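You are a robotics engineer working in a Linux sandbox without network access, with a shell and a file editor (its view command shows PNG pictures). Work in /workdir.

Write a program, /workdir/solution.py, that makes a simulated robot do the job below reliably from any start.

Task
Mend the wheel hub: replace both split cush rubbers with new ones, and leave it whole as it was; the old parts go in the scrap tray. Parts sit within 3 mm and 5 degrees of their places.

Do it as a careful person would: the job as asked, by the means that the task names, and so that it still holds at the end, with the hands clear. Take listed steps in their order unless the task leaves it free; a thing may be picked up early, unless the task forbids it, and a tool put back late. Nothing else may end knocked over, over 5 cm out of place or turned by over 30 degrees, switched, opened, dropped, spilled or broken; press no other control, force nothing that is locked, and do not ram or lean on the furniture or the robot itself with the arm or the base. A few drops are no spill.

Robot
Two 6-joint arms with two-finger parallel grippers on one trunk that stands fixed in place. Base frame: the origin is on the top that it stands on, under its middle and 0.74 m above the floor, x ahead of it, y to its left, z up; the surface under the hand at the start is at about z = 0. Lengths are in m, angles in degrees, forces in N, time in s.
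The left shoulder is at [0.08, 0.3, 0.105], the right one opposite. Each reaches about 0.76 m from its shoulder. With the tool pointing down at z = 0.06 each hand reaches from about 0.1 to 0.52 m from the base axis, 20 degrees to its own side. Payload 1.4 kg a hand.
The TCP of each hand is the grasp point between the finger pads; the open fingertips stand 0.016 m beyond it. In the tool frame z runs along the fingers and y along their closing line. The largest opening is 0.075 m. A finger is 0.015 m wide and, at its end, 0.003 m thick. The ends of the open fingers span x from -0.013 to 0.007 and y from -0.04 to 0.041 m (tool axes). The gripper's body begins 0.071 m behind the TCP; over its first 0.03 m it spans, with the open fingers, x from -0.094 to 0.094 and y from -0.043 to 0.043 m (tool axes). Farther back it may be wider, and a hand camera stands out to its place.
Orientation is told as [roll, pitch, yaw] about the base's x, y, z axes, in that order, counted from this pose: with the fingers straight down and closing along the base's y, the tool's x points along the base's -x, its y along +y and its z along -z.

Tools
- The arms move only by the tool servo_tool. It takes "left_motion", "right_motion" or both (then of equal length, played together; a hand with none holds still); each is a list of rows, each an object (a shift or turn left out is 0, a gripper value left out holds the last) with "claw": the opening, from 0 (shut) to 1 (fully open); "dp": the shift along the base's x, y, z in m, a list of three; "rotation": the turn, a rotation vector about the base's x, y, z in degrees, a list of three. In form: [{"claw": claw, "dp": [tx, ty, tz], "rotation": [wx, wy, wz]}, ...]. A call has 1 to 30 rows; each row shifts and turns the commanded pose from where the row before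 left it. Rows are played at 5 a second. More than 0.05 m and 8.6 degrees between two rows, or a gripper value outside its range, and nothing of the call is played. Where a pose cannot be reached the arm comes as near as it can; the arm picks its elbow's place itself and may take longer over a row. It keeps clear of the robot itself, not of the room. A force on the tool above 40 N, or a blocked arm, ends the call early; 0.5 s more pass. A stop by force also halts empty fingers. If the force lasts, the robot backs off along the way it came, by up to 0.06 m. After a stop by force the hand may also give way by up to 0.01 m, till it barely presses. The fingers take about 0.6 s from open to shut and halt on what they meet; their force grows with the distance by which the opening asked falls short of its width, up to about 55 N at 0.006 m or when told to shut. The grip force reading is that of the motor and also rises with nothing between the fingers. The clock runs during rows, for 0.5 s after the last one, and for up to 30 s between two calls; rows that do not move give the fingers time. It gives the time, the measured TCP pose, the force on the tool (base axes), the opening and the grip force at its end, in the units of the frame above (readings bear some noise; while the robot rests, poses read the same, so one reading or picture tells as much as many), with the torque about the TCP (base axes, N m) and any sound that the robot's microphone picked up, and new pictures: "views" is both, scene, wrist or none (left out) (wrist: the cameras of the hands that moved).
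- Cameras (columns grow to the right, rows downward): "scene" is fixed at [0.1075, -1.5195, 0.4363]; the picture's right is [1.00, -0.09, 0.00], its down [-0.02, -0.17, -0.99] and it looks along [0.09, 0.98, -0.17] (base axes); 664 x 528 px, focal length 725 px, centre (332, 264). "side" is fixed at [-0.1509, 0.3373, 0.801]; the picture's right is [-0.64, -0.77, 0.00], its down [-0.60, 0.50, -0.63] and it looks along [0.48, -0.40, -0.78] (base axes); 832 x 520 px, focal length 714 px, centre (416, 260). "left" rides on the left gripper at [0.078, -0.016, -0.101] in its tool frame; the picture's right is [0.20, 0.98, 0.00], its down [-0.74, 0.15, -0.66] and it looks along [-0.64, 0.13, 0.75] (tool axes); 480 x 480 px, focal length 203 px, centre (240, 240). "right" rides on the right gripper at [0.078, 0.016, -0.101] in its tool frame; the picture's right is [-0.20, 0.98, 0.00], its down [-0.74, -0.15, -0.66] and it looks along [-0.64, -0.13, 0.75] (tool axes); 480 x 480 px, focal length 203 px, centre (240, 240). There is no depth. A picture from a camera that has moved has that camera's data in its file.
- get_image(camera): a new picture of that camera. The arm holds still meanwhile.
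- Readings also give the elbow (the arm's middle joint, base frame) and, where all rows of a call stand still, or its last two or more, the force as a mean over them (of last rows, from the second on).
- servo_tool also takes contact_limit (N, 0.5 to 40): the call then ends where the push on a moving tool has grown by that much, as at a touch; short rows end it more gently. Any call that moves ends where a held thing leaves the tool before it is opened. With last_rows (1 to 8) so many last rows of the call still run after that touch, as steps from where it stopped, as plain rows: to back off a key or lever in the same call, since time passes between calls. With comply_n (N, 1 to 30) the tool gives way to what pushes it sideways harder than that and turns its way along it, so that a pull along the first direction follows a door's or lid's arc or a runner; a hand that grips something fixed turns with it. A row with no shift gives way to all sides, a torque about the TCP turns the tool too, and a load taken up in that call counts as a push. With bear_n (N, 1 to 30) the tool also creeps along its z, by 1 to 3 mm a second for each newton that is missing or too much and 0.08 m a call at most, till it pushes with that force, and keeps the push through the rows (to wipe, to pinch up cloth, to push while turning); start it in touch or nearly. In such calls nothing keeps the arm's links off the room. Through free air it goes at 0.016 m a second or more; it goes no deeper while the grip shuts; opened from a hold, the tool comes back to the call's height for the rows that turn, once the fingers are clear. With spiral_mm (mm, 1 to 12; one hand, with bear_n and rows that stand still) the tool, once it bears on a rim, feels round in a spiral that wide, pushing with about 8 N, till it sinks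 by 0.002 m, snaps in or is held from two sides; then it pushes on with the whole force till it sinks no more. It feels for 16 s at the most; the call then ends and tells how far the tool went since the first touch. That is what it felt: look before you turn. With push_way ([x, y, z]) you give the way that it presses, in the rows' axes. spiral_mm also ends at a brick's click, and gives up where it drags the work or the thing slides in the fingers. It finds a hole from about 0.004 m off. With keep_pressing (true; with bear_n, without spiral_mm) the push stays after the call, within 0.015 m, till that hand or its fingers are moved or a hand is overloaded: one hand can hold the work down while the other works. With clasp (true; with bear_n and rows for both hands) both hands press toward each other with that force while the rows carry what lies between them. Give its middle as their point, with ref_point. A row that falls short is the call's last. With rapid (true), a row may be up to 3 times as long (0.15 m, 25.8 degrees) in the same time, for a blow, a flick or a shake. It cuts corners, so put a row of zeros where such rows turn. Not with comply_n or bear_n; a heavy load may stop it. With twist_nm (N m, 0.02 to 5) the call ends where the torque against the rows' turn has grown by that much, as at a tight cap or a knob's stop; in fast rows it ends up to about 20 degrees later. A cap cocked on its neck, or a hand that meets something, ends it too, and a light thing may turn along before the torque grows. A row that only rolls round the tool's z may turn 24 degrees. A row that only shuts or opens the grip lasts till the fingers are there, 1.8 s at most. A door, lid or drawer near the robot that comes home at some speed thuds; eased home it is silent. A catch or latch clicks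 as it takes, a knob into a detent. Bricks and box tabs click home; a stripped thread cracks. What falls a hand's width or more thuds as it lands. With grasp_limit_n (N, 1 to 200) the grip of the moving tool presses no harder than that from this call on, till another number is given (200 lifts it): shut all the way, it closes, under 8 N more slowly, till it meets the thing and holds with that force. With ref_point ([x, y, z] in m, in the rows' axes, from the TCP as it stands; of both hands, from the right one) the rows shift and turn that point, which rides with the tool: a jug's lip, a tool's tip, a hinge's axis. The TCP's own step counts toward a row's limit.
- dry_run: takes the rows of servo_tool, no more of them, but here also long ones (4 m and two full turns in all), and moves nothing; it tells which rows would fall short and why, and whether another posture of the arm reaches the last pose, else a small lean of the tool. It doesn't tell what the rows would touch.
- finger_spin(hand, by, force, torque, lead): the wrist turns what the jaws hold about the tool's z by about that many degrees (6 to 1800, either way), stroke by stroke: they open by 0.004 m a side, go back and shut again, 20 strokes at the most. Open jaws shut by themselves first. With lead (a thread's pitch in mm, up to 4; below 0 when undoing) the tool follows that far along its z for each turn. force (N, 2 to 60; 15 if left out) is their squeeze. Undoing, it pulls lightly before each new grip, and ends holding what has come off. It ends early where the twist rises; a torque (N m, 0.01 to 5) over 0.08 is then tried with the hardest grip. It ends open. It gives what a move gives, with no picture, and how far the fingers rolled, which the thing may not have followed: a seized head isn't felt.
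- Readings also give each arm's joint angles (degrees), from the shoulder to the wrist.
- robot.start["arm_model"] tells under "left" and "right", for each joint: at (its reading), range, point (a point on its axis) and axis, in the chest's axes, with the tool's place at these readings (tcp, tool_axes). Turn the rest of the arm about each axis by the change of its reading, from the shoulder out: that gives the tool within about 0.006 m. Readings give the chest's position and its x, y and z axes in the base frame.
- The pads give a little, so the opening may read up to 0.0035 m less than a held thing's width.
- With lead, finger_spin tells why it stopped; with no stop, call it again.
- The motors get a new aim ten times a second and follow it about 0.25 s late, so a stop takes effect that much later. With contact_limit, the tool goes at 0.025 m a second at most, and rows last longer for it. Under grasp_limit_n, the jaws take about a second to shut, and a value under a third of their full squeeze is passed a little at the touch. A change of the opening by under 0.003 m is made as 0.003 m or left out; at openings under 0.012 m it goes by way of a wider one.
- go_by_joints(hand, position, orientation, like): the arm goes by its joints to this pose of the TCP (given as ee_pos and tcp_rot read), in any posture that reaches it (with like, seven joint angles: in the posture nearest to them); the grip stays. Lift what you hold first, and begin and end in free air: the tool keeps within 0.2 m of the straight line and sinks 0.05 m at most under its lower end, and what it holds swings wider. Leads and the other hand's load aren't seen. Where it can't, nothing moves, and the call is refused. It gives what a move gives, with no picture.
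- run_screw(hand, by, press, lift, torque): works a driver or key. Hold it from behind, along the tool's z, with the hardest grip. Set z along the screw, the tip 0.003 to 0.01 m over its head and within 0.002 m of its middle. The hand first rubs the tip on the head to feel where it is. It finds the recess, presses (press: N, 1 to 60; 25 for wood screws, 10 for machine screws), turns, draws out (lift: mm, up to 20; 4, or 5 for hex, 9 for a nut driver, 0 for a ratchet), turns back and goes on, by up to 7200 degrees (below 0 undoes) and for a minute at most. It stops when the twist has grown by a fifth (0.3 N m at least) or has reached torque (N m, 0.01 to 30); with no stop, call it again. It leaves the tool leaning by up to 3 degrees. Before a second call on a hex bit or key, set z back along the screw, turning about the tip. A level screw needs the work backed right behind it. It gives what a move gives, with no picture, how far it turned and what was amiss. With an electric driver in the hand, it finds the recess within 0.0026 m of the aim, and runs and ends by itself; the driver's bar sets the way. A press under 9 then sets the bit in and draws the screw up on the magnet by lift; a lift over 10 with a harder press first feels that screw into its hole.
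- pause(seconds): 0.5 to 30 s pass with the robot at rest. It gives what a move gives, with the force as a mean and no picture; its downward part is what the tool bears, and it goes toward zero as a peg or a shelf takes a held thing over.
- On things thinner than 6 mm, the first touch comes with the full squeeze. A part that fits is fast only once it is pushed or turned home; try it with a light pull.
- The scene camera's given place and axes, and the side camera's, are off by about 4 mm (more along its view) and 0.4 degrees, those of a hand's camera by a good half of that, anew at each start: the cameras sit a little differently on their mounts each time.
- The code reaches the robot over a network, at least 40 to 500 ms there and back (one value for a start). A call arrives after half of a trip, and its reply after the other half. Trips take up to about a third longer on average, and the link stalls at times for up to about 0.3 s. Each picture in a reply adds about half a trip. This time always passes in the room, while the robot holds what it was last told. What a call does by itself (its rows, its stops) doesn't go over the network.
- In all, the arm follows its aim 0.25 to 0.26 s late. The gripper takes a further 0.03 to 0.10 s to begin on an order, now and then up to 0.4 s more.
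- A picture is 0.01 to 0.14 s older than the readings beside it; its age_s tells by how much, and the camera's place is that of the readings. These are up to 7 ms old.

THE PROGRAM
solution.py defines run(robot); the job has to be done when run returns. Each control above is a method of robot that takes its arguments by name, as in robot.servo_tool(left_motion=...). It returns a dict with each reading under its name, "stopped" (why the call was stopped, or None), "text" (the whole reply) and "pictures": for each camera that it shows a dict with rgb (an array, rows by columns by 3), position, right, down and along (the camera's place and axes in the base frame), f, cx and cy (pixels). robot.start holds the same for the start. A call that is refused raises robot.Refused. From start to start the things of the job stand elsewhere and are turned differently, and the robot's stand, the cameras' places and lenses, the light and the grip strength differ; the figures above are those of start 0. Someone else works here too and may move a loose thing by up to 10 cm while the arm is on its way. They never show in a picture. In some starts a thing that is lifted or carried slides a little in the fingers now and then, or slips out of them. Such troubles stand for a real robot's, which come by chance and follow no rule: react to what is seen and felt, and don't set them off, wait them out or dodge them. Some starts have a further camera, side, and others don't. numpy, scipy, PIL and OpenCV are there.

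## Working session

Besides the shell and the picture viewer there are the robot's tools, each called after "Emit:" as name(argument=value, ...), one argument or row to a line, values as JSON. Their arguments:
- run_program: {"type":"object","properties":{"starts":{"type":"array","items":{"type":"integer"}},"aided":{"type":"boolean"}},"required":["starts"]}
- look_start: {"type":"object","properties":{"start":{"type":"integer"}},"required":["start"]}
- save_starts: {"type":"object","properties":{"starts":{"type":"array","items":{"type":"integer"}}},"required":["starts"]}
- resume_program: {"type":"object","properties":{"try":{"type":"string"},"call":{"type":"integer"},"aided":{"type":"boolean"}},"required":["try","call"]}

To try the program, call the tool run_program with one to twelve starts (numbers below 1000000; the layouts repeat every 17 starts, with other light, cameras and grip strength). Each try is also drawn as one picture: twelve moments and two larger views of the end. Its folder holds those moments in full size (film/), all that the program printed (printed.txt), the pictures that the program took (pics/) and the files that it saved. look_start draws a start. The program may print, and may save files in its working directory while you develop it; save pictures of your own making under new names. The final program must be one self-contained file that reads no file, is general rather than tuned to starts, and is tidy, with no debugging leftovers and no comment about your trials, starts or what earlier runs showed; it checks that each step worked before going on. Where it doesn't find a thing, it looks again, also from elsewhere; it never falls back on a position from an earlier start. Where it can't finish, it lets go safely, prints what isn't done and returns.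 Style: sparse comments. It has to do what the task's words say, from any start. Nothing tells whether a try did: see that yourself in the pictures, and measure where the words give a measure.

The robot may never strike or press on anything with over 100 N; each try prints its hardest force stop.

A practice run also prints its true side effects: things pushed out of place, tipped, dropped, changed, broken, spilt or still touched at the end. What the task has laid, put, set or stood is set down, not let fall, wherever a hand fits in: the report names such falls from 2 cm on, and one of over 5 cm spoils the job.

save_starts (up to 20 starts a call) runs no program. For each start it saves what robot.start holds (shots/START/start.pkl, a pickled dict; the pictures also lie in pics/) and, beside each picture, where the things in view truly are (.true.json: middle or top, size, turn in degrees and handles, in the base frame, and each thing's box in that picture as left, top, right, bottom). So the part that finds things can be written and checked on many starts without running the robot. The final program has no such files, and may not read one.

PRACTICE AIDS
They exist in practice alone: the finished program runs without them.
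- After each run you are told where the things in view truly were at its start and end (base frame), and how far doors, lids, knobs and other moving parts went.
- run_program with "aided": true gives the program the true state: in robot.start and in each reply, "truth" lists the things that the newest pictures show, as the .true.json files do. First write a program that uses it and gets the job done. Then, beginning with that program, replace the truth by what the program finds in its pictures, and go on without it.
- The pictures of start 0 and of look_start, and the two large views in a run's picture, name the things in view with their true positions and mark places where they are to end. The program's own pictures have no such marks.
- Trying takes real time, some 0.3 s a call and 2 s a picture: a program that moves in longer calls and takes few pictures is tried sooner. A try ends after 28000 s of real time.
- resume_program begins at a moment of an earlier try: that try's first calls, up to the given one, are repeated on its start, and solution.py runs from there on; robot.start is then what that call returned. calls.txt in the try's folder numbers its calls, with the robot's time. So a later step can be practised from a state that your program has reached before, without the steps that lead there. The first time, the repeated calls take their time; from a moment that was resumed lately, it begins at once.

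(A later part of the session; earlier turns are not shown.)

```bash
cd /workdir && cat src/6_scene.py src/7_bench.py
```

```text
class Thing:
    def __init__(self, kind, T):
        self.kind, self.T, self.missing = kind, T, False

    def __str__(self):
        return self.kind + " rubber" * (self.kind in ("good", "split"))

    @property
    def middle(self):
        return apply(self.T, Z * (PLATE_Z if self.kind == "carrier" else RUBBER_H / 2))

    @property
    def balls(self):
        if self.kind == "carrier":
            return np.vstack([np.column_stack([P, np.full(len(P), radius)]) for P, radius in
                              ((ring(0.076, PLATE_Z - 0.003, 14), 0.01), (POCKETS + Z * (PIN_Z + 0.007), 0.007))])
        return np.array([(0, 0, RUBBER_H / 2, 0.019)])

    def distance(self, P):
        local = apply(inv(self.T), P)
        if self.kind == "carrier":
            return np.minimum(to_post(local, TIP_R, BOLT_Z), to_post(local, BOSS_R, SPACER_Z))
        if self.kind == "hub":
            return np.minimum(to_post(local, FLANGE_R, FLANGE_Z), to_post(local, RIM_R, PROUD_Z))
        if self.kind == "tray":
            return to_tray(local)
        if self.kind == "wall":
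            return -local[..., 1]
        if self.kind == "leaflet":
            return to_leaflet(local)
        return outside(norm(local[..., :2], axis=-1) - RUBBER_R, np.abs(local[..., 2] - RUBBER_H / 2) - RUBBER_H / 2)


class Planner:
    """Finds stances and routes that keep an arm clear of the things and of the robot."""

    def __init__(self, arms):
        self.arms, self.things = arms, []
        self.setbacks, self.random = 0, np.random.default_rng(0)

    def gaps(self, arm, q, opening, skip=(), alone=False):
        """For each obstacle, how far the arm and its load stay from it in these postures."""
        hand = hand_balls(arm.side, opening)
        if arm.load is not None and arm.load not in skip:
            balls = arm.load.balls
            hand = np.vstack([hand, np.column_stack([apply(arm.hold, balls[:, :3]), balls[:, 3]])])
        P, radii = arm.chain.balls(q, hand)
        gaps = [P[..., 2], to_mast(P)]
        gaps += [thing.distance(P) for thing in self.things if thing not in skip and thing is not arm.load]
        other = self.arms[arm is self.arms[0]]
        centres, sizes = other.chain.balls(other.home if alone else other.q, hand_balls(other.side, OPEN))
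        gaps.append((cdist(P.reshape(-1, 3), centres) - sizes).min(1).reshape(P.shape[:-1]) - 0.015)
        gaps = [(gap - radii).min(-1) for gap in gaps]
        own = np.minimum(to_post(P - arm.nominal.base, 0.05, 0.15), to_rod(P, P[..., :1, :], P[..., 4:5, :], 0.035))
        return np.array(gaps + [(own - radii)[..., -len(hand):].min(-1)])

    def rate(self, arm, poses, heights, opening, skip=()):
        """The cost of working at each tool pose, coming straight down through these heights."""
        q = arm.chain.joints(pose(np.outer(heights, Z))[:, None] @ poses)
        margin = joint_margin(q).min(0)
        cost = ramp(margin, 10 * DEG, 0) + 0.3 * (q[0, :, 5] / 1.5) ** 2 + 0.4 * (q[0, :, 4] - np.pi / 2) ** 2
        cost += ramp(q[0, :, 2], 60 * DEG, 25 * DEG)
        cost[margin < 1.5 * DEG] = np.inf
        able = np.isfinite(cost)
        if able.any():
            gaps = self.gaps(arm, q[:, able], opening, skip, alone=True).min(1)
            cost[able] += np.where(gaps.min(0) > 0.001, 3 * (ramp(gaps[1:], 0.04, 0) ** 2).sum(0), np.inf)
        return cost

    def best(self, arm, poses, hover, opening, skip, extra=0.0):
        """The cheapest of these tool poses and its cost. After repeated setbacks, others get their chance."""
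        cost = self.rate(arm, poses, (0, hover), opening, skip) + extra
        choice = (cost + self.random.uniform(0, 0.8 * max(0, self.setbacks - 1), len(cost))).argmin()
        return cost[choice], poses[choice]

    def route(self, arm, goal, opening):
        """Postures that lead to the goal posture."""
        ends = np.array([arm.q, goal])
        T = arm.chain.tool(ends)
        inward = unit((arm.chain.base - T[:, :3, 3]) * (1, 1, 0))
        shifts = lattice([0, 0.015, 0.04, 0.08, 0.14], [0, 0.06, 0.14])
        comfort, climb = (0.025, 5 * shifts[:, 0]) if arm.load else (0.045, 0)
        vias = arm.chain.joints(pose(shifts[:, :1, None] * Z + shifts[:, 1:, None] * inward) @ T)
        vias = within_range(vias)
        vias[0] = ends
        least = np.minimum(self.gaps(arm, ends, opening).min(1) - 0.003, 0.008)

        def cost(a, b, n):
            q = np.linspace(a, b, n)
            gaps = self.gaps(arm, q, opening)
            length = norm(np.diff(arm.chain.tool(q)[..., :3, 3], axis=0), axis=-1).sum(0) + 0.1 * norm(b - a, axis=-1)
            near = (ramp(gaps, comfort, 0) ** 2).sum(0).mean(0)
            return np.where((gaps.min(1).T > least).all(-1).T, length * (1 + 25 * near), np.inf)

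        first, last = (cost(np.broadcast_to(ends[i], vias[:, i].shape), vias[:, i], 9) + climb for i in (0, 1))
        total = first[:, None] + cost(*np.broadcast_arrays(vias[:, None, 0], vias[None, :, 1]), 25) + last
        if not np.isfinite(total.min()):
            return None
        i, j = np.unravel_index(total.argmin(), total.shape)
        say("      route", shifts[i], shifts[j], round(total.min(), 2))  # dbg
        return [vias[i, 0]] * bool(i) + [vias[j, 1]] * bool(j) + [goal]


PERCHES = [(40, 0.22, 0.22, 25), (45, 0.17, 0.18, 5), (-25, 0.17, 0.18, 10), (95, 0.15, 0.18, 5),
           (5, 0.22, 0.22, 25), (70, 0.22, 0.22, 25), (-95, 0.15, 0.18, 5)]
NEAREST_WALL, WINDOW_GAP = 0.45, 0.085  # A window stands past the left edge of the bench.
YAWS = np.arange(-180, 180, 10) * DEG


class Bench(Planner):
    """What is known of the things on the bench, and the ways of looking at them."""

    def __init__(self, robot):
        super().__init__([Arm(robot, "left"), Arm(robot, "right")])
        self.robot, self.calibration = robot, Calibration(self.arms)
        self.hub = self.carrier = self.tray = self.leaflet = None
        self.bare = np.zeros(BENCH.shape[:2], bool)
        self.kinds, self.closed, self.last_look = [None] * 5, True, np.zeros(3)

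    def add(self, kind, T):
        self.things.append(Thing(kind, T))
        return self.things[-1]

    def seat(self, pocket):
        return self.hub.T @ pose(POCKETS[pocket] + Z * SEAT_Z)

    def in_tray(self, place):
        return (np.abs(apply(inv(self.tray.T), place)[:2]) < TRAY_HALF).all()

    def scrapped(self):
        return [thing for thing in self.lying("split") if self.in_tray(thing.middle)]

    def lying(self, kind):
        return [thing for thing in self.things if thing.kind == kind and all(thing is not arm.load for arm in self.arms)]

    def loose(self, kind):
        return [thing for thing in self.lying(kind) if thing not in self.scrapped()]

    def free(self, place):
        P = np.r_[place, 0.005]
        bases = any(abs(P[0] - arm.nominal.base[0]) < 0.05 and abs(P[1] - arm.nominal.base[1]) < 0.115 for arm in self.arms)
        return not bases and to_mast(P) > 0.01 and all(thing.distance(P) > 0.005 for thing in self.things)

    def travel(self, arm, q, opening=None, look=True):
        route = self.route(arm, q, max(arm.width, opening or 0))
        if route is None:
            raise Retry("there is no clear way for the arm")
        arm.follow(route, opening=None if arm.load else opening, look=look)
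        if norm((arm.read - arm.nominal.tool(q))[:3, 3]) > 0.02:
            raise Retry("the arm did not get where it was sent")

    def hover(self, arm, goal, height, opening=None, look=True):
        other = self.arms[arm is self.arms[0]]
        if norm(other.q - other.home) > 0.15:
            self.travel(other, other.home, look=False)
        self.travel(arm, within_range(arm.chain.joints(raised(goal, height))), opening, look)

    def view(self, arm):
        return self.see_load(arm) if arm.load else arm.look()

    def look_at(self, point, arms=None):
        """A view of this point from above, from another side than the last time."""
        options = []
        for arm in arms or self.arms:
            goals = stance(point, YAWS, 20 * DEG, (0.033, 0, 0.09))
            stale = 3 * ramp(goals[:, :3, 0] @ self.last_look, 0.5, 1)
            cost, goal = self.best(arm, goals, 0, OPEN, (), stale)
            options.append((cost + norm((arm.T - goal)[:3, 3]), arm, goal))
        cost, arm, goal = min(options, key=lambda option: option[0])
        if not np.isfinite(cost):
            raise Retry("no arm gets a view from above")
        self.last_look = goal[:3, 0]
        self.hover(arm, goal, 0, OPEN)
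        return self.view(arm)

    def look_round(self, wanted, found, views=(), perches=PERCHES):
        """Look from more and more places until the views show what is wanted."""
        views = list(views)
        for perch in perches:
            for arm in self.arms:
                q = arm.chain.perch(*perch)
                if self.gaps(arm, q, OPEN, alone=True).min() > 0.02:
                    try:
                        self.hover(arm, arm.chain.tool(q), 0, OPEN)
                        views.append(self.view(arm))
                    except Dropped:
                        raise
                    except Retry as trouble:
                        say("    perch", trouble)  # dbg
                        continue
            self.bare |= bare_bench(views)
            if found(views):
                return views
        raise Stuck(f"the {wanted} is not to be seen")

    def survey(self):
        fixed = [View(picture) for name, picture in self.robot.start["pictures"].items() if name not in ("left", "right")]
        first, views = [arm.look() for arm in self.arms], []
        for arm in self.arms:
            up = within_range(arm.chain.joints(raised(arm.T, max(0, 0.16 - arm.T[2, 3]))))
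            arm.home = arm.chain.perch(0, *PERCHES[0][1:])
            arm.follow([up, arm.home, arm.chain.perch(*PERCHES[0])], look=True)
            views.append(arm.look())
        views = fixed + views
        wall = self.add("wall", pose(Y * NEAREST_WALL))
        if not self.spot_carrier(views):
            views = self.look_round("hub", self.spot_carrier, views, PERCHES[1:])
        for view in first + views[len(fixed):]:
            view.T = view.arm.chain.tool(view.q) @ view.mount
        sure = fixed + [view for view in first + views[len(fixed):] if self.calibration.count(view.arm)]
        wall.T = pose(Y * max(bench_end(sure) + WINDOW_GAP, NEAREST_WALL))
        for arm in self.arms:
            homes = np.array([arm.chain.perch(azimuth, 0.2, 0.21, 25) for azimuth in range(-35, 20, 5)])
            centres, radii = arm.chain.balls(homes, hand_balls(arm.side, OPEN))
            arm.home = homes[np.argmax((wall.distance(centres) - radii).min(1) > 0.07)]
        say("  wall", wall.T[1, 3], self.arms[0].home / DEG)  # dbg
        self.leaflet = self.add("leaflet", find_leaflet(first + views[len(fixed):], self.hub.T))
        if not self.spot_tray(views):
            views = self.look_round("tray", self.spot_tray, views, PERCHES[1:])
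        self.look_round("pair of new rubbers", lambda views: self.spot_loose(views, "good", 2), views, PERCHES[1:])

    def spot_carrier(self, views):
        first = self.carrier is None
        for height in (0,) if self.closed else (-PIN_Z, 0):
            for guess in spot(views, CARRIER_DISC, height):
                seen = False
                for view in views[-2:]:
                    T = find_carrier(view, guess, (0.03, 0.06))
                    if T is not None:
                        seen, guess = True, self.calibration.learn(view, T, Z * PLATE_Z, PLATE_Z + height, unmoved=first)
                if seen:
                    if first:
                        self.carrier, self.hub = self.add("carrier", guess), self.add("hub", guess)
                    self.carrier.T = nearest_turn(guess, self.carrier.T)
                    if self.closed:
                        self.hub.T = self.carrier.T
                    return True
        return False

    def spot_hub(self, views):
        for guess, view in itertools.product(spot(views, HUB_DISC), views[-2:]):
            T = find_hub(view, guess, (0.03,))
            if T is not None:
                self.hub.T, self.kinds = nearest_turn(T, self.hub.T), [None] * 5
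                return True
        return False

    def spot_tray(self, views):
        T = find_tray(views, self.tray.T if self.tray else None)
        if T is None:
            return False
        self.tray = self.tray or self.add("tray", T)
        T = T @ pose(R=spin(Z, np.pi * (T[:3, 0] @ self.tray.T[:3, 0] < 0)))
        for thing in self.scrapped():
            thing.T = T @ inv(self.tray.T) @ thing.T
        self.tray.T = T
        return True

    def spot_loose(self, views, kind, count):
        """Note the rubbers of this kind that are on the bench or in the tray; tells whether there are so many."""
        self.things = [thing for thing in self.things if thing not in self.loose(kind)]
        for ground, floor in (("bench", 0), ("red", TRAY_FLOOR)):
            for place, score in spot_rubbers(views, kind, ground):
                say("      spot", ground, place, round(score, 2), self.free(place))  # dbg
                if score > 0.6 and self.free(place) and self.in_tray(np.r_[place, 0]) == bool(floor) and len(self.lying(kind)) < count:
                    self.add(kind, upright(place, floor))
        return len(self.lying(kind)) == count

    def see_carrier(self, arm, learn=True):
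        view = arm.look()
        T = find_carrier(view, self.carrier.T)
        if T is None:
            self.carrier.missing = True
            raise Retry("the carrier is not in sight")
        if learn and view.share(apply(T, CARRIER)) > 0.6:
            T = self.calibration.learn(view, T, Z * PLATE_Z, PLATE_Z - PIN_Z * (not self.closed))
        say("      share", round(view.share(apply(T, CARRIER)), 2))  # dbg
        self.carrier.T = T
        if self.closed:
            self.hub.T = T
        return T

    def see_hub(self, view):
        T = track_hub(view, self.hub.T, self.kinds) if any(self.kinds) else None
        if T is None:
            T = find_hub(view, self.hub.T)
            if T is None:
                self.hub.missing = True
                raise Retry("the hub is not in sight")
        self.hub.T = T if view.arm.load else self.calibration.learn(view, T, Z * FACE_Z, FACE_Z)
        return self.hub.T

    def see_rubber(self, arm, rubber):
        T = find_rubber(arm.look(), rubber.middle, rubber.kind, "red" if self.in_tray(rubber.middle) else "bench", 0.13)
        if T is None:
            self.things.remove(rubber)
            raise Retry(f"the {rubber} is not in sight")
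        return pose(apply(T, MIDDLE), turn(swing(rubber.T[:3, 2], T[:3, 2])) @ rubber.T[:3, :3]) @ pose(-MIDDLE)

    def see_load(self, arm, fresh=False):
        """Measure how the thing sits in the fingers. Gives the view with that thing marked as hidden."""
        view, T = arm.look(), arm.T @ arm.hold
        if arm.load is self.carrier:
            T = find_carrier(view, T, (0.015, 0.03))
            if T is None:
                raise Unseen("the carrier is not seen in the fingers")
        else:
            T = track_held(view, T, squashed(arm), arm.load.kind, fresh)
        view.cover(apply(T, CARRIER if arm.load is self.carrier else RUBBER * 1.05))
        arm.load.T, arm.hold = T, inv(arm.T) @ T
        say("      hold", brief(arm.hold), "world", brief(T))  # dbg
        return view


def squashed(arm):
    """The shape of the rubber that the fingers squeeze."""
    across = inv(arm.hold)[:3, 1]
    return RUBBER - np.outer(RUBBER @ across, across) * max(0, 1 - (arm.width + 0.0007) / (2 * RUBBER_R))
```

```bash
cd /workdir && cat src/8_job.py
```

```text
LEANS = np.array([0, 8, 16, 26, 38]) * DEG
RUBBER_GAP, CARRIER_GAP, GRIP_DEPTH = 0.042, 0.06, 0.0105
CARRIER_SQUEEZE = 0.039  # Full force on the boss, yet never so narrow as to pinch the spacer.
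TWIST, RELAY_COST = 10 * DEG, 4.0


def onto(tool, hold, target):
    """The tool pose, turned as little as can be, that stands a held rubber on the target."""
    T = pose(R=turn(swing((tool @ hold)[:3, 2], target[:3, 2]))) @ tool
    return pose(apply(target, MIDDLE) - apply(T @ hold, MIDDLE)) @ T


def resting(hold, places, yaws):
    """Tool poses that rest a held rubber on these places, as upright as a lean of the tool allows."""
    lean = swing(DOWN @ hold[:3, 2], Z)
    R = turn(lean * min(1, LEANS[-1] / max(norm(lean), 1e-6)) * (norm(lean) < 70 * DEG)) @ DOWN
    tilt = norm(swing(R @ hold[:3, 2], Z))
    rise = RUBBER_H / 2 * np.cos(tilt) + RUBBER_R * np.sin(tilt)
    return (pose(places[:, None] + Z * rise, spin(Z, yaws) @ R) @ pose(-apply(hold, MIDDLE))).reshape(-1, 4, 4)


class Job(Bench):
    checked = begun = False

    def seize(self, arm, thing, grip, see, heights, opening):
        """Come down on a thing, looking at each height. grip is the tool pose for where it is thought to be."""
        local = inv(thing.T) @ grip
        self.hover(arm, grip, heights[0], opening)
        for height in heights[1:] + (0,):
            planned, thing.T = thing.T, see()
            if norm((thing.T - planned)[:3, 3]) > 0.02 or norm(rotvec(thing.T[:3, :3] @ planned[:3, :3].T)) > 15 * DEG:
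                raise Retry(f"the {thing} is not where it was thought to be")
            if height:
                arm.glide(raised(thing.T @ local, height), look=True)
        arm.settle(thing.T @ local, 0.0012, contact_limit=12)
        if norm((arm.T - thing.T @ local)[:3, 3]) > 0.004:
            raise Retry(f"the fingers did not get round the {thing}")
        arm.grip(CARRIER_SQUEEZE if thing is self.carrier else 0)
        arm.load = thing
        arm.hold = arm.grasped = inv(arm.T) @ thing.T
        if thing not in self.things:
            self.things.append(thing)

    def let_go(self, arm, rise):
        thing, arm.load = arm.load, None
        thing.T = arm.T @ arm.hold
        arm.grip(CARRIER_GAP if thing is self.carrier else RUBBER_GAP)
        arm.glide(raised(arm.T, rise), look=True)

    def leave_in_pocket(self, arm):
        arm.ease()
        self.things.remove(arm.load)
        self.let_go(arm, 0.03)

    def take_carrier(self):
        T = self.carrier.T
        yaw, lean = lattice(yaw_of(T) + np.arange(40) * FIFTH / 8, LEANS).T
        grips = T @ stance(Z * 0.094, yaw - yaw_of(T), lean, TIP - 0.002 * X)
        over_hub = norm((T - self.hub.T)[:2, 3]) < 0.15
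        options = []
        for arm in self.arms:
            cost = 4 * lean + 0.5 * np.abs(wrap(yaw - yaw_of(T) - np.pi, FIFTH))
            if self.checked:
                cost += self.rate(arm, self.hub.T @ inv(T) @ grips, (0, 0.035), CARRIER_GAP, (self.hub, self.carrier))
            cost, grip = self.best(arm, grips, 0.04, CARRIER_GAP, (self.carrier, self.hub)[:1 + over_hub], cost)
            if np.isfinite(cost) and not self.checked:
                cost += self.parking(arm, inv(grip) @ T)[0]
            options.append((cost, arm, grip))
        cost, arm, grip = min(options, key=lambda option: option[0])
        say("  take carrier", arm.name, [round(float(o[0]), 2) for o in options], (arm.chain.joints(grip) / DEG).round())  # dbg
        if not np.isfinite(cost):
            raise Retry("no arm reaches the carrier")
        if self.checked:
            self.hover(arm, self.hub.T @ inv(T) @ grip, 0.025, OPEN)
            self.see_hub(arm.look())
        self.seize(arm, self.carrier, grip, lambda: self.see_carrier(arm), (0.05, 0.016), CARRIER_GAP)
        self.closed = False
        goal = raised(arm.T, 0.036)
        arm.glide(goal, pace=0.006)
        say("  lift", arm.force)  # dbg
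        arm.glide(goal, look=True)
        self.see_load(arm)

    def open_places(self, radius, spacing, skip):
        """Bare places on the bench for a thing of this radius, near the hub, and their costs."""
        room = cv2.distanceTransform(np.pad(self.bare, 1).astype(np.uint8), cv2.DIST_L2, 5)[1:-1:spacing, 1:-1:spacing] * CELL
        P, room = BENCH[::spacing, ::spacing][room > radius], room[room > radius]
        gap = np.min([thing.distance(P) - (thing.kind == "good") * 0.025 for thing in self.things if thing is not skip], 0)
        cost = 3 * norm(P - self.hub.T[:3, 3], axis=1) + 2 * ramp(np.minimum(gap, room + 0.01), radius + 0.045, radius) ** 2
        order = np.argsort(cost)
        order = order[gap[order] > radius][:120]
        return P[order], cost[order]

    def parking(self, arm, hold):
        P, cost = self.open_places(0.09, 4, self.carrier)
        if not len(P):
            return np.inf, None
        out = np.arctan2(*(P - arm.chain.base)[:, 1::-1].T)
        yaw = out[:, None] + np.array([0, -30, 30, -60, 60]) * DEG - yaw_of(inv(hold) @ pose(R=DOWN))
        places = pose(P[:, None] - Z * PIN_Z, spin(Z, yaw)).reshape(-1, 4, 4)
        return self.best(arm, places @ inv(hold), 0.09, CARRIER_GAP, (self.carrier,), np.repeat(cost, 5))

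    def park(self, arm):
        cost, goal = self.parking(arm, arm.hold)
        if not np.isfinite(cost):
            raise Retry("there is no room for the carrier")
        place = goal @ arm.hold
        say("  park", brief(place), round(cost, 2))  # dbg
        self.hover(arm, goal, 0.03)
        with contextlib.suppress(Unseen):
            self.see_load(arm)
        arm.glide(raised(place @ inv(arm.hold), 0.011))
        hanging = min(arm.force[2], -4)
        for _ in range(7):
            arm.shift(-0.004 * Z, look=False)
            if arm.force[2] > hanging + 9:
                break
        say("  down", round(1000 * (arm.T @ arm.hold - place)[2, 3], 1), arm.force)  # dbg
        arm.ease()
        self.let_go(arm, 0.06)
        self.see_carrier(arm)

    def inspect(self, arms=None):
        view = self.look_at(apply(self.hub.T, Z * FACE_Z), arms)
        seen = pocket_kinds(view, self.see_hub(view))
        say("  pockets", seen, self.kinds)  # dbg
        known = self.kinds
        self.kinds = [None if old and new and old != new else new or old for old, new in zip(known, seen)]
        if any(old and not new for old, new in zip(known, self.kinds)):
            raise Retry("a pocket does not show what it should hold")
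        if not self.begun and None not in self.kinds and (self.kinds.count("split"), self.kinds.count("good")) != (2, 3):
            self.kinds = [None] * 5
            raise Retry("the pockets do not show two split and three good rubbers")
        return view

    def destinations(self, kind):
        if kind == "good":
            return [self.seat(pocket) for pocket in range(5) if self.kinds[pocket] == "empty"]
        places = [self.tray.T @ pose((x, 0, TRAY_FLOOR)) for x in (0.028, -0.028, 0.042, -0.042)]
        return [T for T in places if all(thing.distance(T[:3, 3]) > 0.025 for thing in self.scrapped())][:2]

    def grasp(self, rubber, skip, targets):
        """The cheapest arm and tool pose for taking a rubber that is then to go to one of the targets."""
        axis = rubber.T[:3, 2]
        options = []
        for arm, lean in itertools.product(self.arms, LEANS):
            if abs(axis[2]) > 0.7:
                tip = Z * (RUBBER_H / 2 - GRIP_DEPTH + 0.004 * np.sin(lean))
                grips = pose(rubber.middle, turn(swing(Z, axis))) @ stance(tip, YAWS, lean, TIP)
                places = np.vstack([stance(apply(T, MIDDLE + tip), YAWS, lean, TIP) for T in targets])
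                onward = self.best(arm, places, 0.045, RUBBER_GAP, (self.hub, rubber))[0] + 4 * lean
            else:
                yaw, tilt = lattice(np.arctan2(axis[1], axis[0]) + [0, np.pi], [lean, -lean]).T
                grips = stance(rubber.middle, yaw, tilt, 0.011 * Z)
                onward = 4 * (lean if rubber.kind == "split" else LEANS[-1] - lean)
            cost, grip = self.best(arm, grips, 0.045, RUBBER_GAP, skip)
            options.append((cost + min(onward, RELAY_COST + lean), arm, grip))
        cost, arm, grip = min(options, key=lambda option: option[0])
        say("  grasp", rubber, arm.name, round(cost, 2), "lean", round(tilt_of(grip @ pose(R=DOWN)) / DEG), (arm.chain.joints(grip) / DEG).round())  # dbg
        if not np.isfinite(cost):
            raise Retry(f"no arm reaches the {rubber}")
        return arm, grip

    def pull(self, pocket):
        rubber = Thing(self.kinds[pocket], self.seat(pocket))
        arm, grip = self.grasp(rubber, (self.hub,), self.destinations(rubber.kind) or [rubber.T])

        def see():
            self.see_hub(arm.look())
            return self.seat(pocket)

        self.seize(arm, rubber, grip, see, (0.045, 0.016), RUBBER_GAP)
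        start, self.kinds[pocket], self.begun = arm.T, None, True
        for _ in range(8):
            arm.wriggle(0.007 * (arm.force[2] > -10), TWIST, 24)
            say("   pull", round((arm.T - start)[2, 3] * 1000, 1), arm.force)  # dbg
            if (arm.T - start)[2, 3] > 0.016:
                break
        else:
            self.leave_in_pocket(arm)
            raise Retry(f"the {rubber} does not come out")
        arm.glide(raised(start, 0.045), pace=0.006, look=True)
        self.kinds[pocket] = "empty"
        self.see_hub(self.see_load(arm, fresh=True))

    def pick(self, rubber):
        arm, grip = self.grasp(rubber, (rubber,), self.destinations(rubber.kind))
        if self.calibration.count(arm) < 3:
            self.inspect([arm])
        self.seize(arm, rubber, grip, lambda: self.see_rubber(arm, rubber), (0.09, 0.02), RUBBER_GAP)
        self.see_load(arm, fresh=True)
        arm.glide(raised(arm.T, 0.06), look=True)
        self.see_load(arm)

    def set_down(self, arm, goal):
        arm.glide(raised(goal, 0.04))
        arm.glide(raised(goal, 0.008), contact_limit=12)
        if arm.stopped and (arm.T - goal)[2, 3] > 0.018:
            arm.glide(raised(goal, 0.06))
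            raise Retry(f"something is in the way of the {arm.load}")
        arm.glide(raised(goal, -0.003), pace=0.005, contact_limit=6)
        self.let_go(arm, 0.07)

    def set_aside(self, arm):
        rubber = arm.load
        P, cost = self.open_places(0.035, 5, rubber)
        goals = resting(arm.hold, P, YAWS[::3])
        cost, goal = self.best(arm, goals, 0.06, RUBBER_GAP, (rubber,), np.repeat(cost, len(YAWS[::3])))
        say("  set aside", brief(goal), round(cost, 2))  # dbg
        if not np.isfinite(cost):
            raise Retry(f"there is no room for the {rubber}")
        self.hover(arm, goal, 0.06, look=False)
        self.set_down(arm, goal)
        rubber.T = self.see_rubber(arm, rubber)

    def dump(self, arm):
        rubber = arm.load

        def plan():
            places = np.array([T[:3, 3] for T in self.destinations("split")])
            goals = resting(arm.hold, places, YAWS)
            return self.best(arm, goals, 0.045, RUBBER_GAP, (rubber,), 0.5 * norm(goals[:, :3, 0] - arm.T[:3, 0], axis=1))

        cost, goal = plan()
        if not np.isfinite(cost):
            return self.set_aside(arm)
        self.hover(arm, goal, 0.07)
        before, hold = self.tray.T, arm.hold
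        if not self.spot_tray([self.see_load(arm)]):
            self.tray.missing = True
            raise Retry("the tray is not in sight")
        if norm((self.tray.T - before)[:3, 3]) > 0.015 or abs(yaw_of(inv(before) @ self.tray.T)) > 10 * DEG:
            raise Retry("the tray is not where it was thought to be")
        self.set_down(arm, pose((self.tray.T - before)[:3, 3] + apply(goal @ hold, MIDDLE) - apply(goal @ arm.hold, MIDDLE)) @ goal)
        places = spot_rubbers([arm.look()], "split", "red")
        say("  in tray", [(place.round(3), round(score, 2)) for place, score in places], rubber.middle)  # dbg
        if not any(norm(place - rubber.middle[:2]) < 0.03 for place, _ in places):
            self.things.remove(rubber)
            raise Retry("the split rubber is not seen in the tray")

    def press(self, arm, height_now, twist, firm, most):
        """Push the load down until it is home or the push is at its most. Gives the height that is left."""
        height = height_now()
        for _ in range(12):
            arm.wriggle(-np.clip((most - arm.force[2]) / 5000, 0.0015, 0.005), twist * (height > 0.003), 8)
            before, height = height, height_now()
            say("   push", len(RECORDS) - 2, round(height * 1000, 1), arm.force, tr(arm))  # dbg
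            if height < -0.003 or before - height < 0.0006 and arm.force[2] > (firm if height < 0.002 else most - 4):
                break
        return height

    def insert(self, arm):
        pockets = [pocket for pocket in range(5) if self.kinds[pocket] == "empty"]
        lean = norm(swing(arm.hold[:3, 2], Z))
        options = [(*self.best(arm, resting(arm.hold, self.seat(pocket)[None, :3, 3], YAWS), 0.045, RUBBER_GAP,
                               (self.hub, arm.load)), pocket) for pocket in pockets]
        cost, goal, pocket = min(options, key=lambda option: option[0])
        say("  insert", pocket, round(cost, 2), round(lean / DEG))  # dbg
        if cost + 4 * lean > RELAY_COST + lean + 1:
            return self.set_aside(arm)

        def offset():
            view, held = arm.look(), arm.T @ arm.hold
            view.cover(apply(held, RUBBER * 1.05))
            self.see_hub(view)
            return apply(held, MIDDLE) - apply(self.seat(pocket), MIDDLE)

        self.hover(arm, goal, 0.045)
        planned = self.hub.T
        if norm((self.see_hub(self.see_load(arm)) - planned)[:3, 3]) > 0.02:
            raise Retry("the hub is not where it was thought to be")
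        arm.glide(raised(onto(arm.T, arm.hold, self.seat(pocket)), 0.026), look=True)
        off = offset()
        bias = arm.T[:3, :2] @ (BIAS.pop(0) if BIAS else (0, 0)) * (0.001, 0.001, 0)  # dbg
        for height in (0.021, 0.018, 0.017):
            off = off - bias  # dbg
            arm.shift(Z * height - off)
            off = offset()
            say("   line", len(RECORDS) - 2, (np.r_[arm.T[:3, :2].T @ (off * (1, 1, 0)), off[2]] * 1000).round(1), tr(arm))  # dbg
            if norm(off[:2]) < 0.0012:
                break
        self.kinds[pocket] = None
        arm.wriggle(0.008 - off[2], TWIST, 24, radius=0.0022)
        off = offset()
        say("   entry", len(RECORDS) - 2, (np.r_[arm.T[:3, :2].T @ (off * (1, 1, 0)), off[2]] * 1000).round(1), tr(arm), arm.force)  # dbg
        if off[2] > 0.013 or self.press(arm, lambda: offset()[2], TWIST, 17, 33) > 0.006:
            arm.wriggle(0.02 - (arm.chain.tool(arm.aim) - arm.T)[2, 3] - offset()[2], TWIST, 24)
            arm.glide(raised(arm.T, 0.025))
            self.kinds[pocket] = "empty"
            raise Retry("the rubber does not go into its pocket")
        self.leave_in_pocket(arm)
        self.kinds[pocket] = "good"
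        view = arm.look()
        self.see_hub(view)
        say("  seat error", round(1000 * seat_height(view, self.seat(pocket)), 1))  # dbg

    def check_hub(self):
        view = self.inspect()
        say("  seat errors", [round(1000 * seat_height(view, self.seat(pocket)), 1) for pocket in range(5)])  # dbg
        self.checked = True

    def mount(self, arm):
        place = self.hub.T

        def height_now():
            self.see_load(arm)
            heights = apply(inv(place) @ self.carrier.T, POCKETS + Z * PIN_Z)[:, 2] - PIN_Z
            return heights.mean() if np.ptp(heights) < 0.003 else heights.max()

        self.checked = False
        self.hover(arm, place @ inv(arm.hold), 0.035)
        for radius in (0, 0.002, 0.004):
            self.see_load(arm)
            arm.settle(raised(place @ inv(arm.hold), 0.025))
            arm.wriggle(-0.013, 0, 16 if radius else 4, radius)
            height = height_now()
            say("  mount", radius, round(height * 1000, 1), arm.force)  # dbg
            if height < 0.0185:
                height = self.press(arm, height_now, 0, 3, 18)
                break
            arm.shift(0.016 * Z)
        if abs(height) > 0.003:
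            arm.glide(raised(place @ inv(arm.hold), 0.036), pace=0.005, touching=True)
            raise Retry("the pins do not go home in the rubbers")
        arm.ease()
        self.let_go(arm, 0.05)
        T = inv(place) @ self.see_carrier(arm, learn=False)
        say("  carrier", brief(T, PLATE_Z))  # dbg
        if abs(apply(T, Z * PLATE_Z)[2] - PLATE_Z) > 0.0028 or tilt_of(T) > 2.5 * DEG:
            raise Retry("the carrier does not sit home")
        self.checked = self.closed = True

    def seek(self, kind, count):
        views = [self.inspect()]
        if not self.spot_loose(views, kind, count):
            with contextlib.suppress(Retry):
                views.append(self.look_at(self.tray.T[:3, 3] + Z * TRAY_H))
            self.look_round(f"missing {kind} rubber", lambda views: self.spot_loose(views, kind, count), views)

    def step(self):
        """Do the next thing that is due."""
        arm = next((arm for arm in self.arms if arm.load), None)
        if arm and arm.load is self.carrier:
            return self.mount(arm) if self.checked else self.park(arm)
        for thing, found in ((self.carrier, self.spot_carrier), (self.hub, self.spot_hub), (self.tray, self.spot_tray)):
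            if thing.missing:
                self.look_round(thing, found)
                thing.missing = False
                return None
        if not arm and norm((self.carrier.T - self.hub.T)[:2, 3]) < 0.15:
            return self.take_carrier()
        if None in self.kinds:
            return self.inspect([arm] if arm else None)
        if arm:
            return self.dump(arm) if arm.load.kind == "split" else self.insert(arm)
        for kind, count in (("split", 2 - self.kinds.count("split")), ("good", 5 - self.kinds.count("good"))):
            if len(self.lying(kind)) < count:
                return self.seek(kind, count)
        if self.loose("split"):
            return self.pick(self.loose("split")[0])
        if "split" in self.kinds:
            return self.pull(self.kinds.index("split"))
        if "empty" in self.kinds:
            return self.pick(self.loose("good")[0])
        return self.take_carrier() if self.checked else self.check_hub()

    def after_drop(self):
        arm = next(arm for arm in self.arms if arm.load)
        thing, arm.load = arm.load, None
        self.checked = False
        if thing is self.carrier:
            thing.missing = True
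        else:
            self.things.remove(thing)
        arm.grip(CARRIER_GAP if thing is self.carrier else RUBBER_GAP)
        arm.glide(raised(arm.T, np.clip(0.17 - arm.T[2, 3], 0, 0.05)))

    def work(self):
        self.survey()
        for _ in range(70):
            try:
                self.step()
                self.setbacks = 0
            except Retry as trouble:
                say("!", len(RECORDS) - 2, trouble)  # dbg
                self.setbacks += 1
                if self.setbacks > 6:
                    raise Stuck(trouble)
                if isinstance(trouble, Dropped):
                    self.after_drop()
            if self.closed and self.checked:
                return
        raise Stuck("the job makes no headway")

    def withdraw(self):
        """Put down whatever is held and take both hands clear."""
        for arm in self.arms:
            with contextlib.suppress(Retry):
                if arm.load:
                    self.park(arm) if arm.load is self.carrier else self.set_aside(arm)
            with contextlib.suppress(Retry):
                if arm.load:
                    arm.glide(raised(arm.T, -arm.T[2, 3]), contact_limit=8)
                    self.let_go(arm, 0.06)
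            arm.load = None
            with contextlib.suppress(Retry):
                self.travel(arm, arm.home, look=False)

    def undone(self):
        split = 2 - len(self.scrapped()) if self.tray else 2
        open_pockets = 5 - self.kinds.count("good") if self.begun else 2
        return ([f"{split} split rubber(s) not in the scrap tray"] * (split > 0)
                + [f"{open_pockets} pocket(s) without a good rubber"] * (open_pockets > 0)
                + ["the carrier is not back on the hub"] * (not self.closed))


def run(robot):
    job = Job(robot)
    try:
        job.work()
    except Exception as reason:
        import traceback  # dbg
        say("  trace", traceback.format_exc()[-600:])  # dbg
        print(f"Not finished ({reason}):", "; ".join(job.undone()))
    job.withdraw()
    finish(robot)  # dbg
```

```bash
cd /workdir && cat src/9_dbg.py; cat e_drop.py; cat t_dry2.py; cat sm.py lg.py
```

```text
import pickle, os, time
np.set_printoptions(precision=4, suppress=True, linewidth=200)
QUIET = ["      pocket"]
RECORDS, VIEWS, LINES = [], [], []
TRUTH = {}


def say(*a):
    LINES.append(" ".join(str(x) for x in a))
    if str(a[0]).startswith("!"):
        print(*a)


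def brief(T, z=0.0):
    return f"{(apply(T, Z * z) * 1000).round(1)} rot {np.degrees(rotvec(T[:3, :3])).round(1)}"


def record(arm, reply):
    RECORDS.append((arm.name, {k: v for k, v in reply.items() if k != "pictures"}))
    n = arm.name
    say(f"    [{len(RECORDS) - 2}] t {reply.get('time')} {n} {reply[n + '_ee_pos']} {reply[n + '_tcp_rot']} F {reply[n + '_force']} w {reply[n + '_gripper_width']} {reply[n + '_grasp_force']}",
        str(reply.get("stopped") or "")[:150], reply.get("sound") or "")
    if reply.get("stopped") and "as much as was asked" not in reply["stopped"] or reply.get("sound"):
        say("   note", len(RECORDS) - 2, str(reply.get("stopped"))[:160], reply.get("sound"))
    if reply.get("truth") and arm.load is not None and arm.grasped is not None:
        want = {"good": "cush rubber", "split": "split cush rubber", "carrier": "sprocket carrier"}[arm.load.kind]
        G = arm.T @ arm.grasped
        p = apply(G, Z * 0.082 if arm.load.kind == "carrier" else MIDDLE)
        near = sorted((norm(np.array(t["centre"]) - p), i) for i, t in enumerate(reply["truth"]) if t["name"] == want and "centre" in t)
        if near:
            t = reply["truth"][near[0][1]]
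            d = (np.array(t["centre"]) - p) * 1000
            if abs(d[2]) > 4 + 5 * (arm.load.kind == "carrier") or abs(t["tilt"] - tilt_of(G) / DEG) > 4:
                say("   SLIDE", len(RECORDS) - 2, want, (arm.T[:3, :3].T @ d).round(1), "tilt", t["tilt"], round(tilt_of(G) / DEG), "w", arm.width)
    if reply.get("truth"):
        new = [f"{t['name'][:7]} {t['centre']} {t['yaw']} {t['tilt']}" for t in reply["truth"] if "centre" in t and any(k in t["name"] for k in ("cush", "carrier", "spacer", "wheel hub", "tray")) and "leaflet" not in t["name"]]
        fresh = [t for t in new if t not in TRUTH]
        TRUTH.update({t: 1 for t in new})
        if fresh:
            say("      TRUTH", "; ".join(fresh))


def keep(arm, view):
    VIEWS.append((len(RECORDS) - 2, arm.name, view, arm.T, arm.width))
    if len(VIEWS) > 12:
        flush(len(VIEWS) - 12)


def flush(upto):
    for i in range(upto):
        if VIEWS[i] is not None:
            n, name, view, T, width = VIEWS[i]
            cv2.imwrite(f"o{n:03d}_{name}.jpg", overlay(view, 2, 3)[..., ::-1], [cv2.IMWRITE_JPEG_QUALITY, 85])
            KEPT.append(dict(n=n, name=name, T=view.T, tool=T, width=width, position=view.picture["position"]))
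            VIEWS[i] = None


KEPT = []


def finish(robot):
    last = robot.get_image(camera="scene")
    END = last.get("truth")
    say("    END", END)
    flush(len(VIEWS))
    open("log.txt", "w").write("\n".join(LINES) + "\n")
    pickle.dump((RECORDS, KEPT), open("log.pkl", "wb"))


def overlay(view, k=2, last=3):
    im = cv2.resize(np.clip(255 * (np.asarray(view.picture["rgb"]) / 255) ** 0.8, 0, 255).astype(np.uint8), None, fx=k, fy=k, interpolation=cv2.INTER_CUBIC)
    hid = cv2.resize(view.open, None, fx=k, fy=k, interpolation=cv2.INTER_NEAREST) < 0.5
    im[..., 2][hid] = np.minimum(255, im[..., 2][hid].astype(int) + 45)
    for uv, ok in getattr(view, "drawn", [])[-last:]:
        for u, o in zip((uv + 0.5) * k - 0.5, ok):
            if np.abs(u).max() < 5000:
                cv2.circle(im, (int(round(u[0])), int(round(u[1]))), 1, (0, 255, 0) if o else (255, 0, 255), -1)
    return im


BIAS = []


def tr(arm):
    for name, r in RECORDS[::-1][:1]:
        for t in r.get("truth") or []:
            if t["name"] == "cush rubber" and norm(np.array(t["centre"]) - apply(arm.T @ arm.hold, MIDDLE)) < 0.02:
                return f"true z {t['centre'][2] * 1000 - 62:.0f} tilt {t['tilt']}"
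            if "carrier" in t["name"] and arm.load.kind == "carrier":
                return f"true {t['centre']} tilt {t['tilt']}"


INJECT, PLAN = [], None


def inject(arm, rows, options):
    """Opens the fingers for a moment during a carry."""
    global PLAN
    if PLAN is None:
        rng = np.random.default_rng(int(abs(sum(arm.robot.start["left_ee_pos"]) + 3 * sum(arm.robot.start["right_tcp_rot"])) * 1e4) + SEED)
        PLAN = [[kind, int(rng.uniform(lo, hi))] for kind, lo, hi in INJECT]
    import inspect
    if arm.load is None or "contact_limit" in options or len(rows) < 4 or any(f.function in ("wriggle", "shift") for f in inspect.stack()[:6]):
        return rows
    for plan in PLAN:
        if plan[0] == arm.load.kind and plan[1] >= 0:
            k, plan[1] = plan[1], plan[1] - len(rows)
            if k < len(rows):
                k = min(k, 24)
                rows = [dict(r) for r in rows[:k + 3]]
                rows[k]["claw"] = (arm.width + 0.012) / OPEN
                rows += [{"dp": [0, 0, 0]}] * (k + 3 - len(rows)) + [{"claw": 0.039 / OPEN * (plan[0] == "carrier")}, {"dp": [0, 0, 0]}]
                say("! inject", len(RECORDS) - 1, plan[0], [f.function for f in inspect.stack()[3:7]], k)
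                options["views"] = "wrist"
                break
    return rows


SEED = 0

INJECT += [("split", 0, 90), ("good", 0, 90)]
import pickle,numpy as np, solution as S
from scipy.optimize import differential_evolution
np.set_printoptions(precision=3,suppress=True,linewidth=200)
Q,L=pickle.load(open('v/dry.pkl','rb'))
ch=S.Chain(1); hand=S.hand_balls(1,.042); P,rad=ch.balls(Q,hand); n=len(hand)
own=np.minimum(S.to_post(P-ch.base,.05,.15),S.to_rod(P,P[:,:1],P[:,4:5],.035))-rad
keep=own[:,-n:].min(1)<.07; Q,L=Q[keep],L[keep]; F=ch.frames(Q); T=F[3]; a=F[0][:,:3,3]; b=F[1][:,:3,3]
def gap(x):
    H=np.vstack([hand,[(x[3],x[4],x[5],x[6]),(x[3],-x[4],x[5],x[6])]])
    P=S.apply(T,H[:,:3])
    return (np.minimum(S.to_post(P-ch.base,x[0],x[1]),S.to_rod(P,a[:,None],b[:,None],x[2]))-H[:,3]).min(1)
def loss(x):
    g=gap(x)/.003; return (3*np.logaddexp(0,g[L]).sum()+np.logaddexp(0,-g[~L]).sum())/len(g)
r=differential_evolution(loss,[(.03,.1),(.05,.2),(.02,.08),(-.1,.05),(0,.1),(-.14,-.03),(.01,.06)],seed=0,maxiter=60,popsize=10,tol=1e-3)
g=gap(r.x); print(r.x,r.fun,len(L),L.sum()); print(np.percentile(g[L],[50,90,95,99,100]),np.percentile(g[~L],[0,1,5,10]))
import sys,glob,re
for pre in sys.argv[1:]:
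  for d in sorted(glob.glob(f'runs/{pre}*'),key=lambda d:(d[:8],int(d.split('start')[1].split('_')[0]))):
    print('==',d)
    for l in open(d+'/log.txt'):
        if not l.startswith('    '): print(re.sub(r' +',' ',l.rstrip()).replace('[ ','[').replace(', ',' ').replace('np.float64','').replace('array','')[:170])
import sys,re
run=sys.argv[1]; a=int(sys.argv[2]); b=int(sys.argv[3]); skip=sys.argv[4:] or ['offsets','route','glide off','spot']
n=-1
for l in open(run+'/log.txt' if '/' in run else __import__('glob').glob(f'runs/{run}*')[0]+'/log.txt'):
    m=re.match(r'    \[(-?\d+)\]',l)
    if m: n=int(m.group(1))
    if a<=n<=b and not any(l.strip().startswith(k) for k in skip): print(re.sub(r' +',' ',l.rstrip()).replace('[ ','[').replace(', ',' ')[:210])
```

```bash
cd /workdir && python3 sm.py 022_start46 | head -120
```

```text
== runs/022_start46
 wall 0.4220000000000008 [-0. -25.1492 104.9568 75.1924 90. -0. ]
 take carrier right [2.31 1.24] [45. 20. 84. 69. 90. 5.]
 lift [0. -0.8 -7.5]
 park [234. -244. -56.] rot [-0. -0. -49.1] 0.65
 down -1.1 [2.1 2.4 12.4]
 pockets ['good' 'split' 'good' 'split' 'good'] [None None None None None]
 grasp split rubber left 1.26 lean 8 [48. 30. 75. 66. 88. 1.]
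 pull 4.6 [1.5 -2.6 -0.3]
 pull 11.5 [-1.5 1. -2.6]
 pull 19.5 [0.6 -1.7 0.9]
 in tray [(([0.286 0.216]) (0.82))] [0.2853 0.2153 0.0178]
 grasp split rubber left 2.06 lean 16 [59. 29. 77. 57. 87. 2.]
 pull 3.9 [-1.2 3.8 -7.2]
 pull 13.1 [3.2 -3.9 0.8]
 pull 21.8 [-2.1 5.1 -2.1]
! inject 47 split ['follow' 'travel' 'hover' 'dump'] 1
 SLIDE 47 split cush rubber [6.1 -72.5 49.7] tilt 1 0 w 0.0
! 47 the fingers do not hold the split rubber
 pockets ['good' 'empty' 'good' 'split' 'good'] ['good' 'empty' 'good' 'empty' 'good']
! 50 a pocket does not show what it should hold
 pockets ['good' 'empty' 'good' 'split' 'good'] ['good' 'empty' 'good' None 'good']
 grasp split rubber left 1.97 lean 8 [60. 38. 63. 71. 87. 2.]
 SLIDE 58 split cush rubber [2.9 -4.6 -10.9] tilt 1 0 w 0.0238
 pull 6.3 [-2.7 4.9 -2.9]
 SLIDE 59 split cush rubber [2.1 -4.5 -10.4] tilt 1 0 w 0.0238
 pull 12.8 [1.5 -2.6 1.1]
 SLIDE 60 split cush rubber [2.8 -4.1 -9.7] tilt 1 0 w 0.0238
 pull 19.5 [3.1 -5.3 1.9]
 SLIDE 61 split cush rubber [2.2 -3.7 -10.7] tilt 1 0 w 0.0238
 SLIDE 62 split cush rubber [-0.1 0.9 -11.1] tilt 0 1 w 0.0238
 SLIDE 63 split cush rubber [0.6 0.7 -10.7] tilt 1 0 w 0.0238
 SLIDE 64 split cush rubber [0.4 1.5 -10.8] tilt 1 0 w 0.0238
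 SLIDE 65 split cush rubber [-0.3 0.3 -11.1] tilt 1 0 w 0.0238
 in tray [(([0.286 0.216]) (0.8)) (([0.342 0.224]) (0.79))] [0.339 0.2223 0.015 ]
 grasp good rubber right 0.26 lean 0 [65. 36. 77. 67. 88. 51.]
 insert 3 0.13 0
 line 78 [-0.5 -0.6 21.3] true z 21 tilt 1
 entry 79 [0.6 0.4 9.5] true z 9 tilt 1 [-2.1 -2.3 0.9]
 push 81 5.4 [-1.2 -2.5 3.3] true z 5 tilt 1
 push 82 0.7 [1.4 0.8 4.1] true z 0 tilt 1
 push 83 0.8 [2.7 1.9 15.2] true z 0 tilt 1
 push 84 0.9 [2.7 0.8 21.6] true z 0 tilt 2
 seat error 0.1
 grasp good rubber left 0.74 lean 0 [73. -9. 134. 54. 87. 25.]
! inject 94 good ['glide' 'pick' 'step' 'work'] 2
 SLIDE 94 cush rubber [-16. -35.9 47.2] tilt 90 0 w 0.0
! 94 the fingers do not hold the good rubber
 pockets ['good' 'empty' 'good' 'good' 'good'] ['good' 'empty' 'good' 'good' 'good']
 grasp good rubber right 1.06 lean 8 [83. 26. 91. 62. 96. 80.]
! 106 the good rubber is not where it was thought to be
 grasp good rubber right 2.05 lean 38 [79. 9. 122. 18. 65. -36.]
 insert 1 0.43 52
 SLIDE 115 cush rubber [-3.3 2.5 -0.7] tilt 15 166 w 0.0238
 SLIDE 116 cush rubber [-1.5 2. 1. ] tilt 1 179 w 0.0238
 SLIDE 117 cush rubber [-1. 2.3 0.5] tilt 1 180 w 0.0238
 line 117 [-0.2 -0.2 21.7] true z 22 tilt 1
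 SLIDE 118 cush rubber [-2.8 1.6 -0.3] tilt 1 179 w 0.0238
 entry 118 [-0.7 -1.8 11.8] true z 11 tilt 1 [-0.2 5.5 2.6]
 SLIDE 119 cush rubber [-2. 1.5 -0.9] tilt 1 179 w 0.0238
 SLIDE 120 cush rubber [-1.9 1.4 -1.8] tilt 2 178 w 0.0238
 push 120 13.0 [-2.5 7. 7.3] true z 13 tilt 2
 SLIDE 121 cush rubber [-1.1 1.5 -1.6] tilt 3 177 w 0.0238
 push 121 14.7 [-2.2 6.9 9.6] true z 14 tilt 3
 SLIDE 122 cush rubber [-0.6 1.7 -2.6] tilt 4 176 w 0.0238
 push 122 15.2 [-4.5 8.2 13.2] true z 15 tilt 4
 SLIDE 123 cush rubber [-0.1 1.3 -2.9] tilt 5 175 w 0.0238
 push 123 16.4 [-5.8 8.4 14.6] true z 16 tilt 5
 SLIDE 124 cush rubber [0.9 1.1 -3.3] tilt 6 174 w 0.0238
 push 124 16.9 [-5.5 8.1 18.1] true z 17 tilt 6
 SLIDE 125 cush rubber [0.9 0.5 -3.2] tilt 7 173 w 0.0238
 push 125 18.5 [-6.5 8.3 19.8] true z 18 tilt 7
 SLIDE 126 cush rubber [1.4 0.6 -3.8] tilt 8 172 w 0.0238
 push 126 19.2 [-6.6 6. 21.2] true z 19 tilt 8
 SLIDE 127 cush rubber [2. -0.9 -4.4] tilt 8 172 w 0.0238
 push 127 19.0 [-6.6 8.1 22.1] true z 19 tilt 8
 SLIDE 128 cush rubber [1.9 -0.5 -4.7] tilt 9 171 w 0.0238
 push 128 20.3 [-7.5 7.4 22.8] true z 20 tilt 9
 SLIDE 129 cush rubber [2.8 -0.4 -4.2] tilt 10 170 w 0.0238
 push 129 20.7 [-7.8 7.5 23.8] true z 21 tilt 10
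 SLIDE 130 cush rubber [2.9 -0.9 -5.2] tilt 10 170 w 0.0238
 push 130 20.9 [-7.7 8.1 26.7] true z 21 tilt 10
 SLIDE 131 cush rubber [2.8 -1. -4.6] tilt 10 170 w 0.0238
 push 131 21.5 [-7.4 6.6 27.1] true z 21 tilt 10
 SLIDE 132 cush rubber [2.9 -0.7 -4.6] tilt 10 170 w 0.0238
 SLIDE 133 cush rubber [-2. 2.6 1.1] tilt 1 180 w 0.0238
 SLIDE 134 cush rubber [-2.6 2.2 1.1] tilt 0 180 w 0.0238
! 134 the rubber does not go into its pocket
 insert 1 0.43 52
 SLIDE 135 cush rubber [-3.5 1.7 0.1] tilt 15 166 w 0.0238
 SLIDE 136 cush rubber [-1.5 2.3 0.5] tilt 2 179 w 0.0238
 SLIDE 137 cush rubber [-1.3 2.1 1.1] tilt 1 179 w 0.0238
 line 137 [0.3 1.4 20.4] true z 20 tilt 1
 SLIDE 138 cush rubber [-1.9 2.7 1.4] tilt 1 179 w 0.0238
 line 138 [-0.1 -0.2 17.9] true z 17 tilt 1
 SLIDE 139 cush rubber [-2.7 2.2 0.4] tilt 1 180 w 0.0238
 entry 139 [-0.7 -2.4 11.1] true z 10 tilt 1 [1.4 3.6 2.3]
 SLIDE 140 cush rubber [-2.7 2.1 0.4] tilt 1 180 w 0.0238
 SLIDE 141 cush rubber [-2.4 1.1 -1. ] tilt 1 178 w 0.0238
 push 141 12.9 [-2.9 6.7 4.1] true z 12 tilt 1
 SLIDE 142 cush rubber [-1.2 1.8 -1.5] tilt 2 177 w 0.0238
 push 142 13.5 [-3.7 4.7 9.8] true z 13 tilt 2
 SLIDE 143 cush rubber [-0.4 0.9 -2.5] tilt 4 176 w 0.0238
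 push 143 15.1 [-5. 7.8 10.7] true z 15 tilt 4
 SLIDE 144 cush rubber [-0.4 0.4 -2.6] tilt 5 175 w 0.0238
 push 144 15.6 [-5.6 9.2 14.3] true z 15 tilt 5
 SLIDE 145 cush rubber [-0.6 0. -3.4] tilt 6 174 w 0.0235
 push 145 15.8 [-7.9 9.4 17.3] true z 15 tilt 6
 SLIDE 146 cush rubber [0.2 -0.1 -4.1] tilt 7 173 w 0.0235
 push 146 17.2 [-8.4 7.4 18.5] true z 17 tilt 7
 SLIDE 147 cush rubber [1.5 -0.5 -4.3] tilt 8 172 w 0.0235
 push 147 17.8 [-7. 8.5 19.6] true z 18 tilt 8
 SLIDE 148 cush rubber [1.6 -1.1 -4. ] tilt 8 172 w 0.0235
 push 148 18.6 [-7.1 9.3 20.4] true z 18 tilt 8
 SLIDE 149 cush rubber [1.9 -1. -4.9] tilt 9 171 w 0.0235
 push 149 19.2 [-7.6 8.9 22.5] true z 19 tilt 9
 SLIDE 150 cush rubber [2.7 -1.5 -4.7] tilt 9 171 w 0.0235
 push 150 20.0 [-5.5 9. 24.3] true z 20 tilt 9
 SLIDE 151 cush rubber [2.3 -1.3 -5.3] tilt 10 170 w 0.0235
 push 151 20.2 [-7.7 8.8 24.6] true z 20 tilt 10
```

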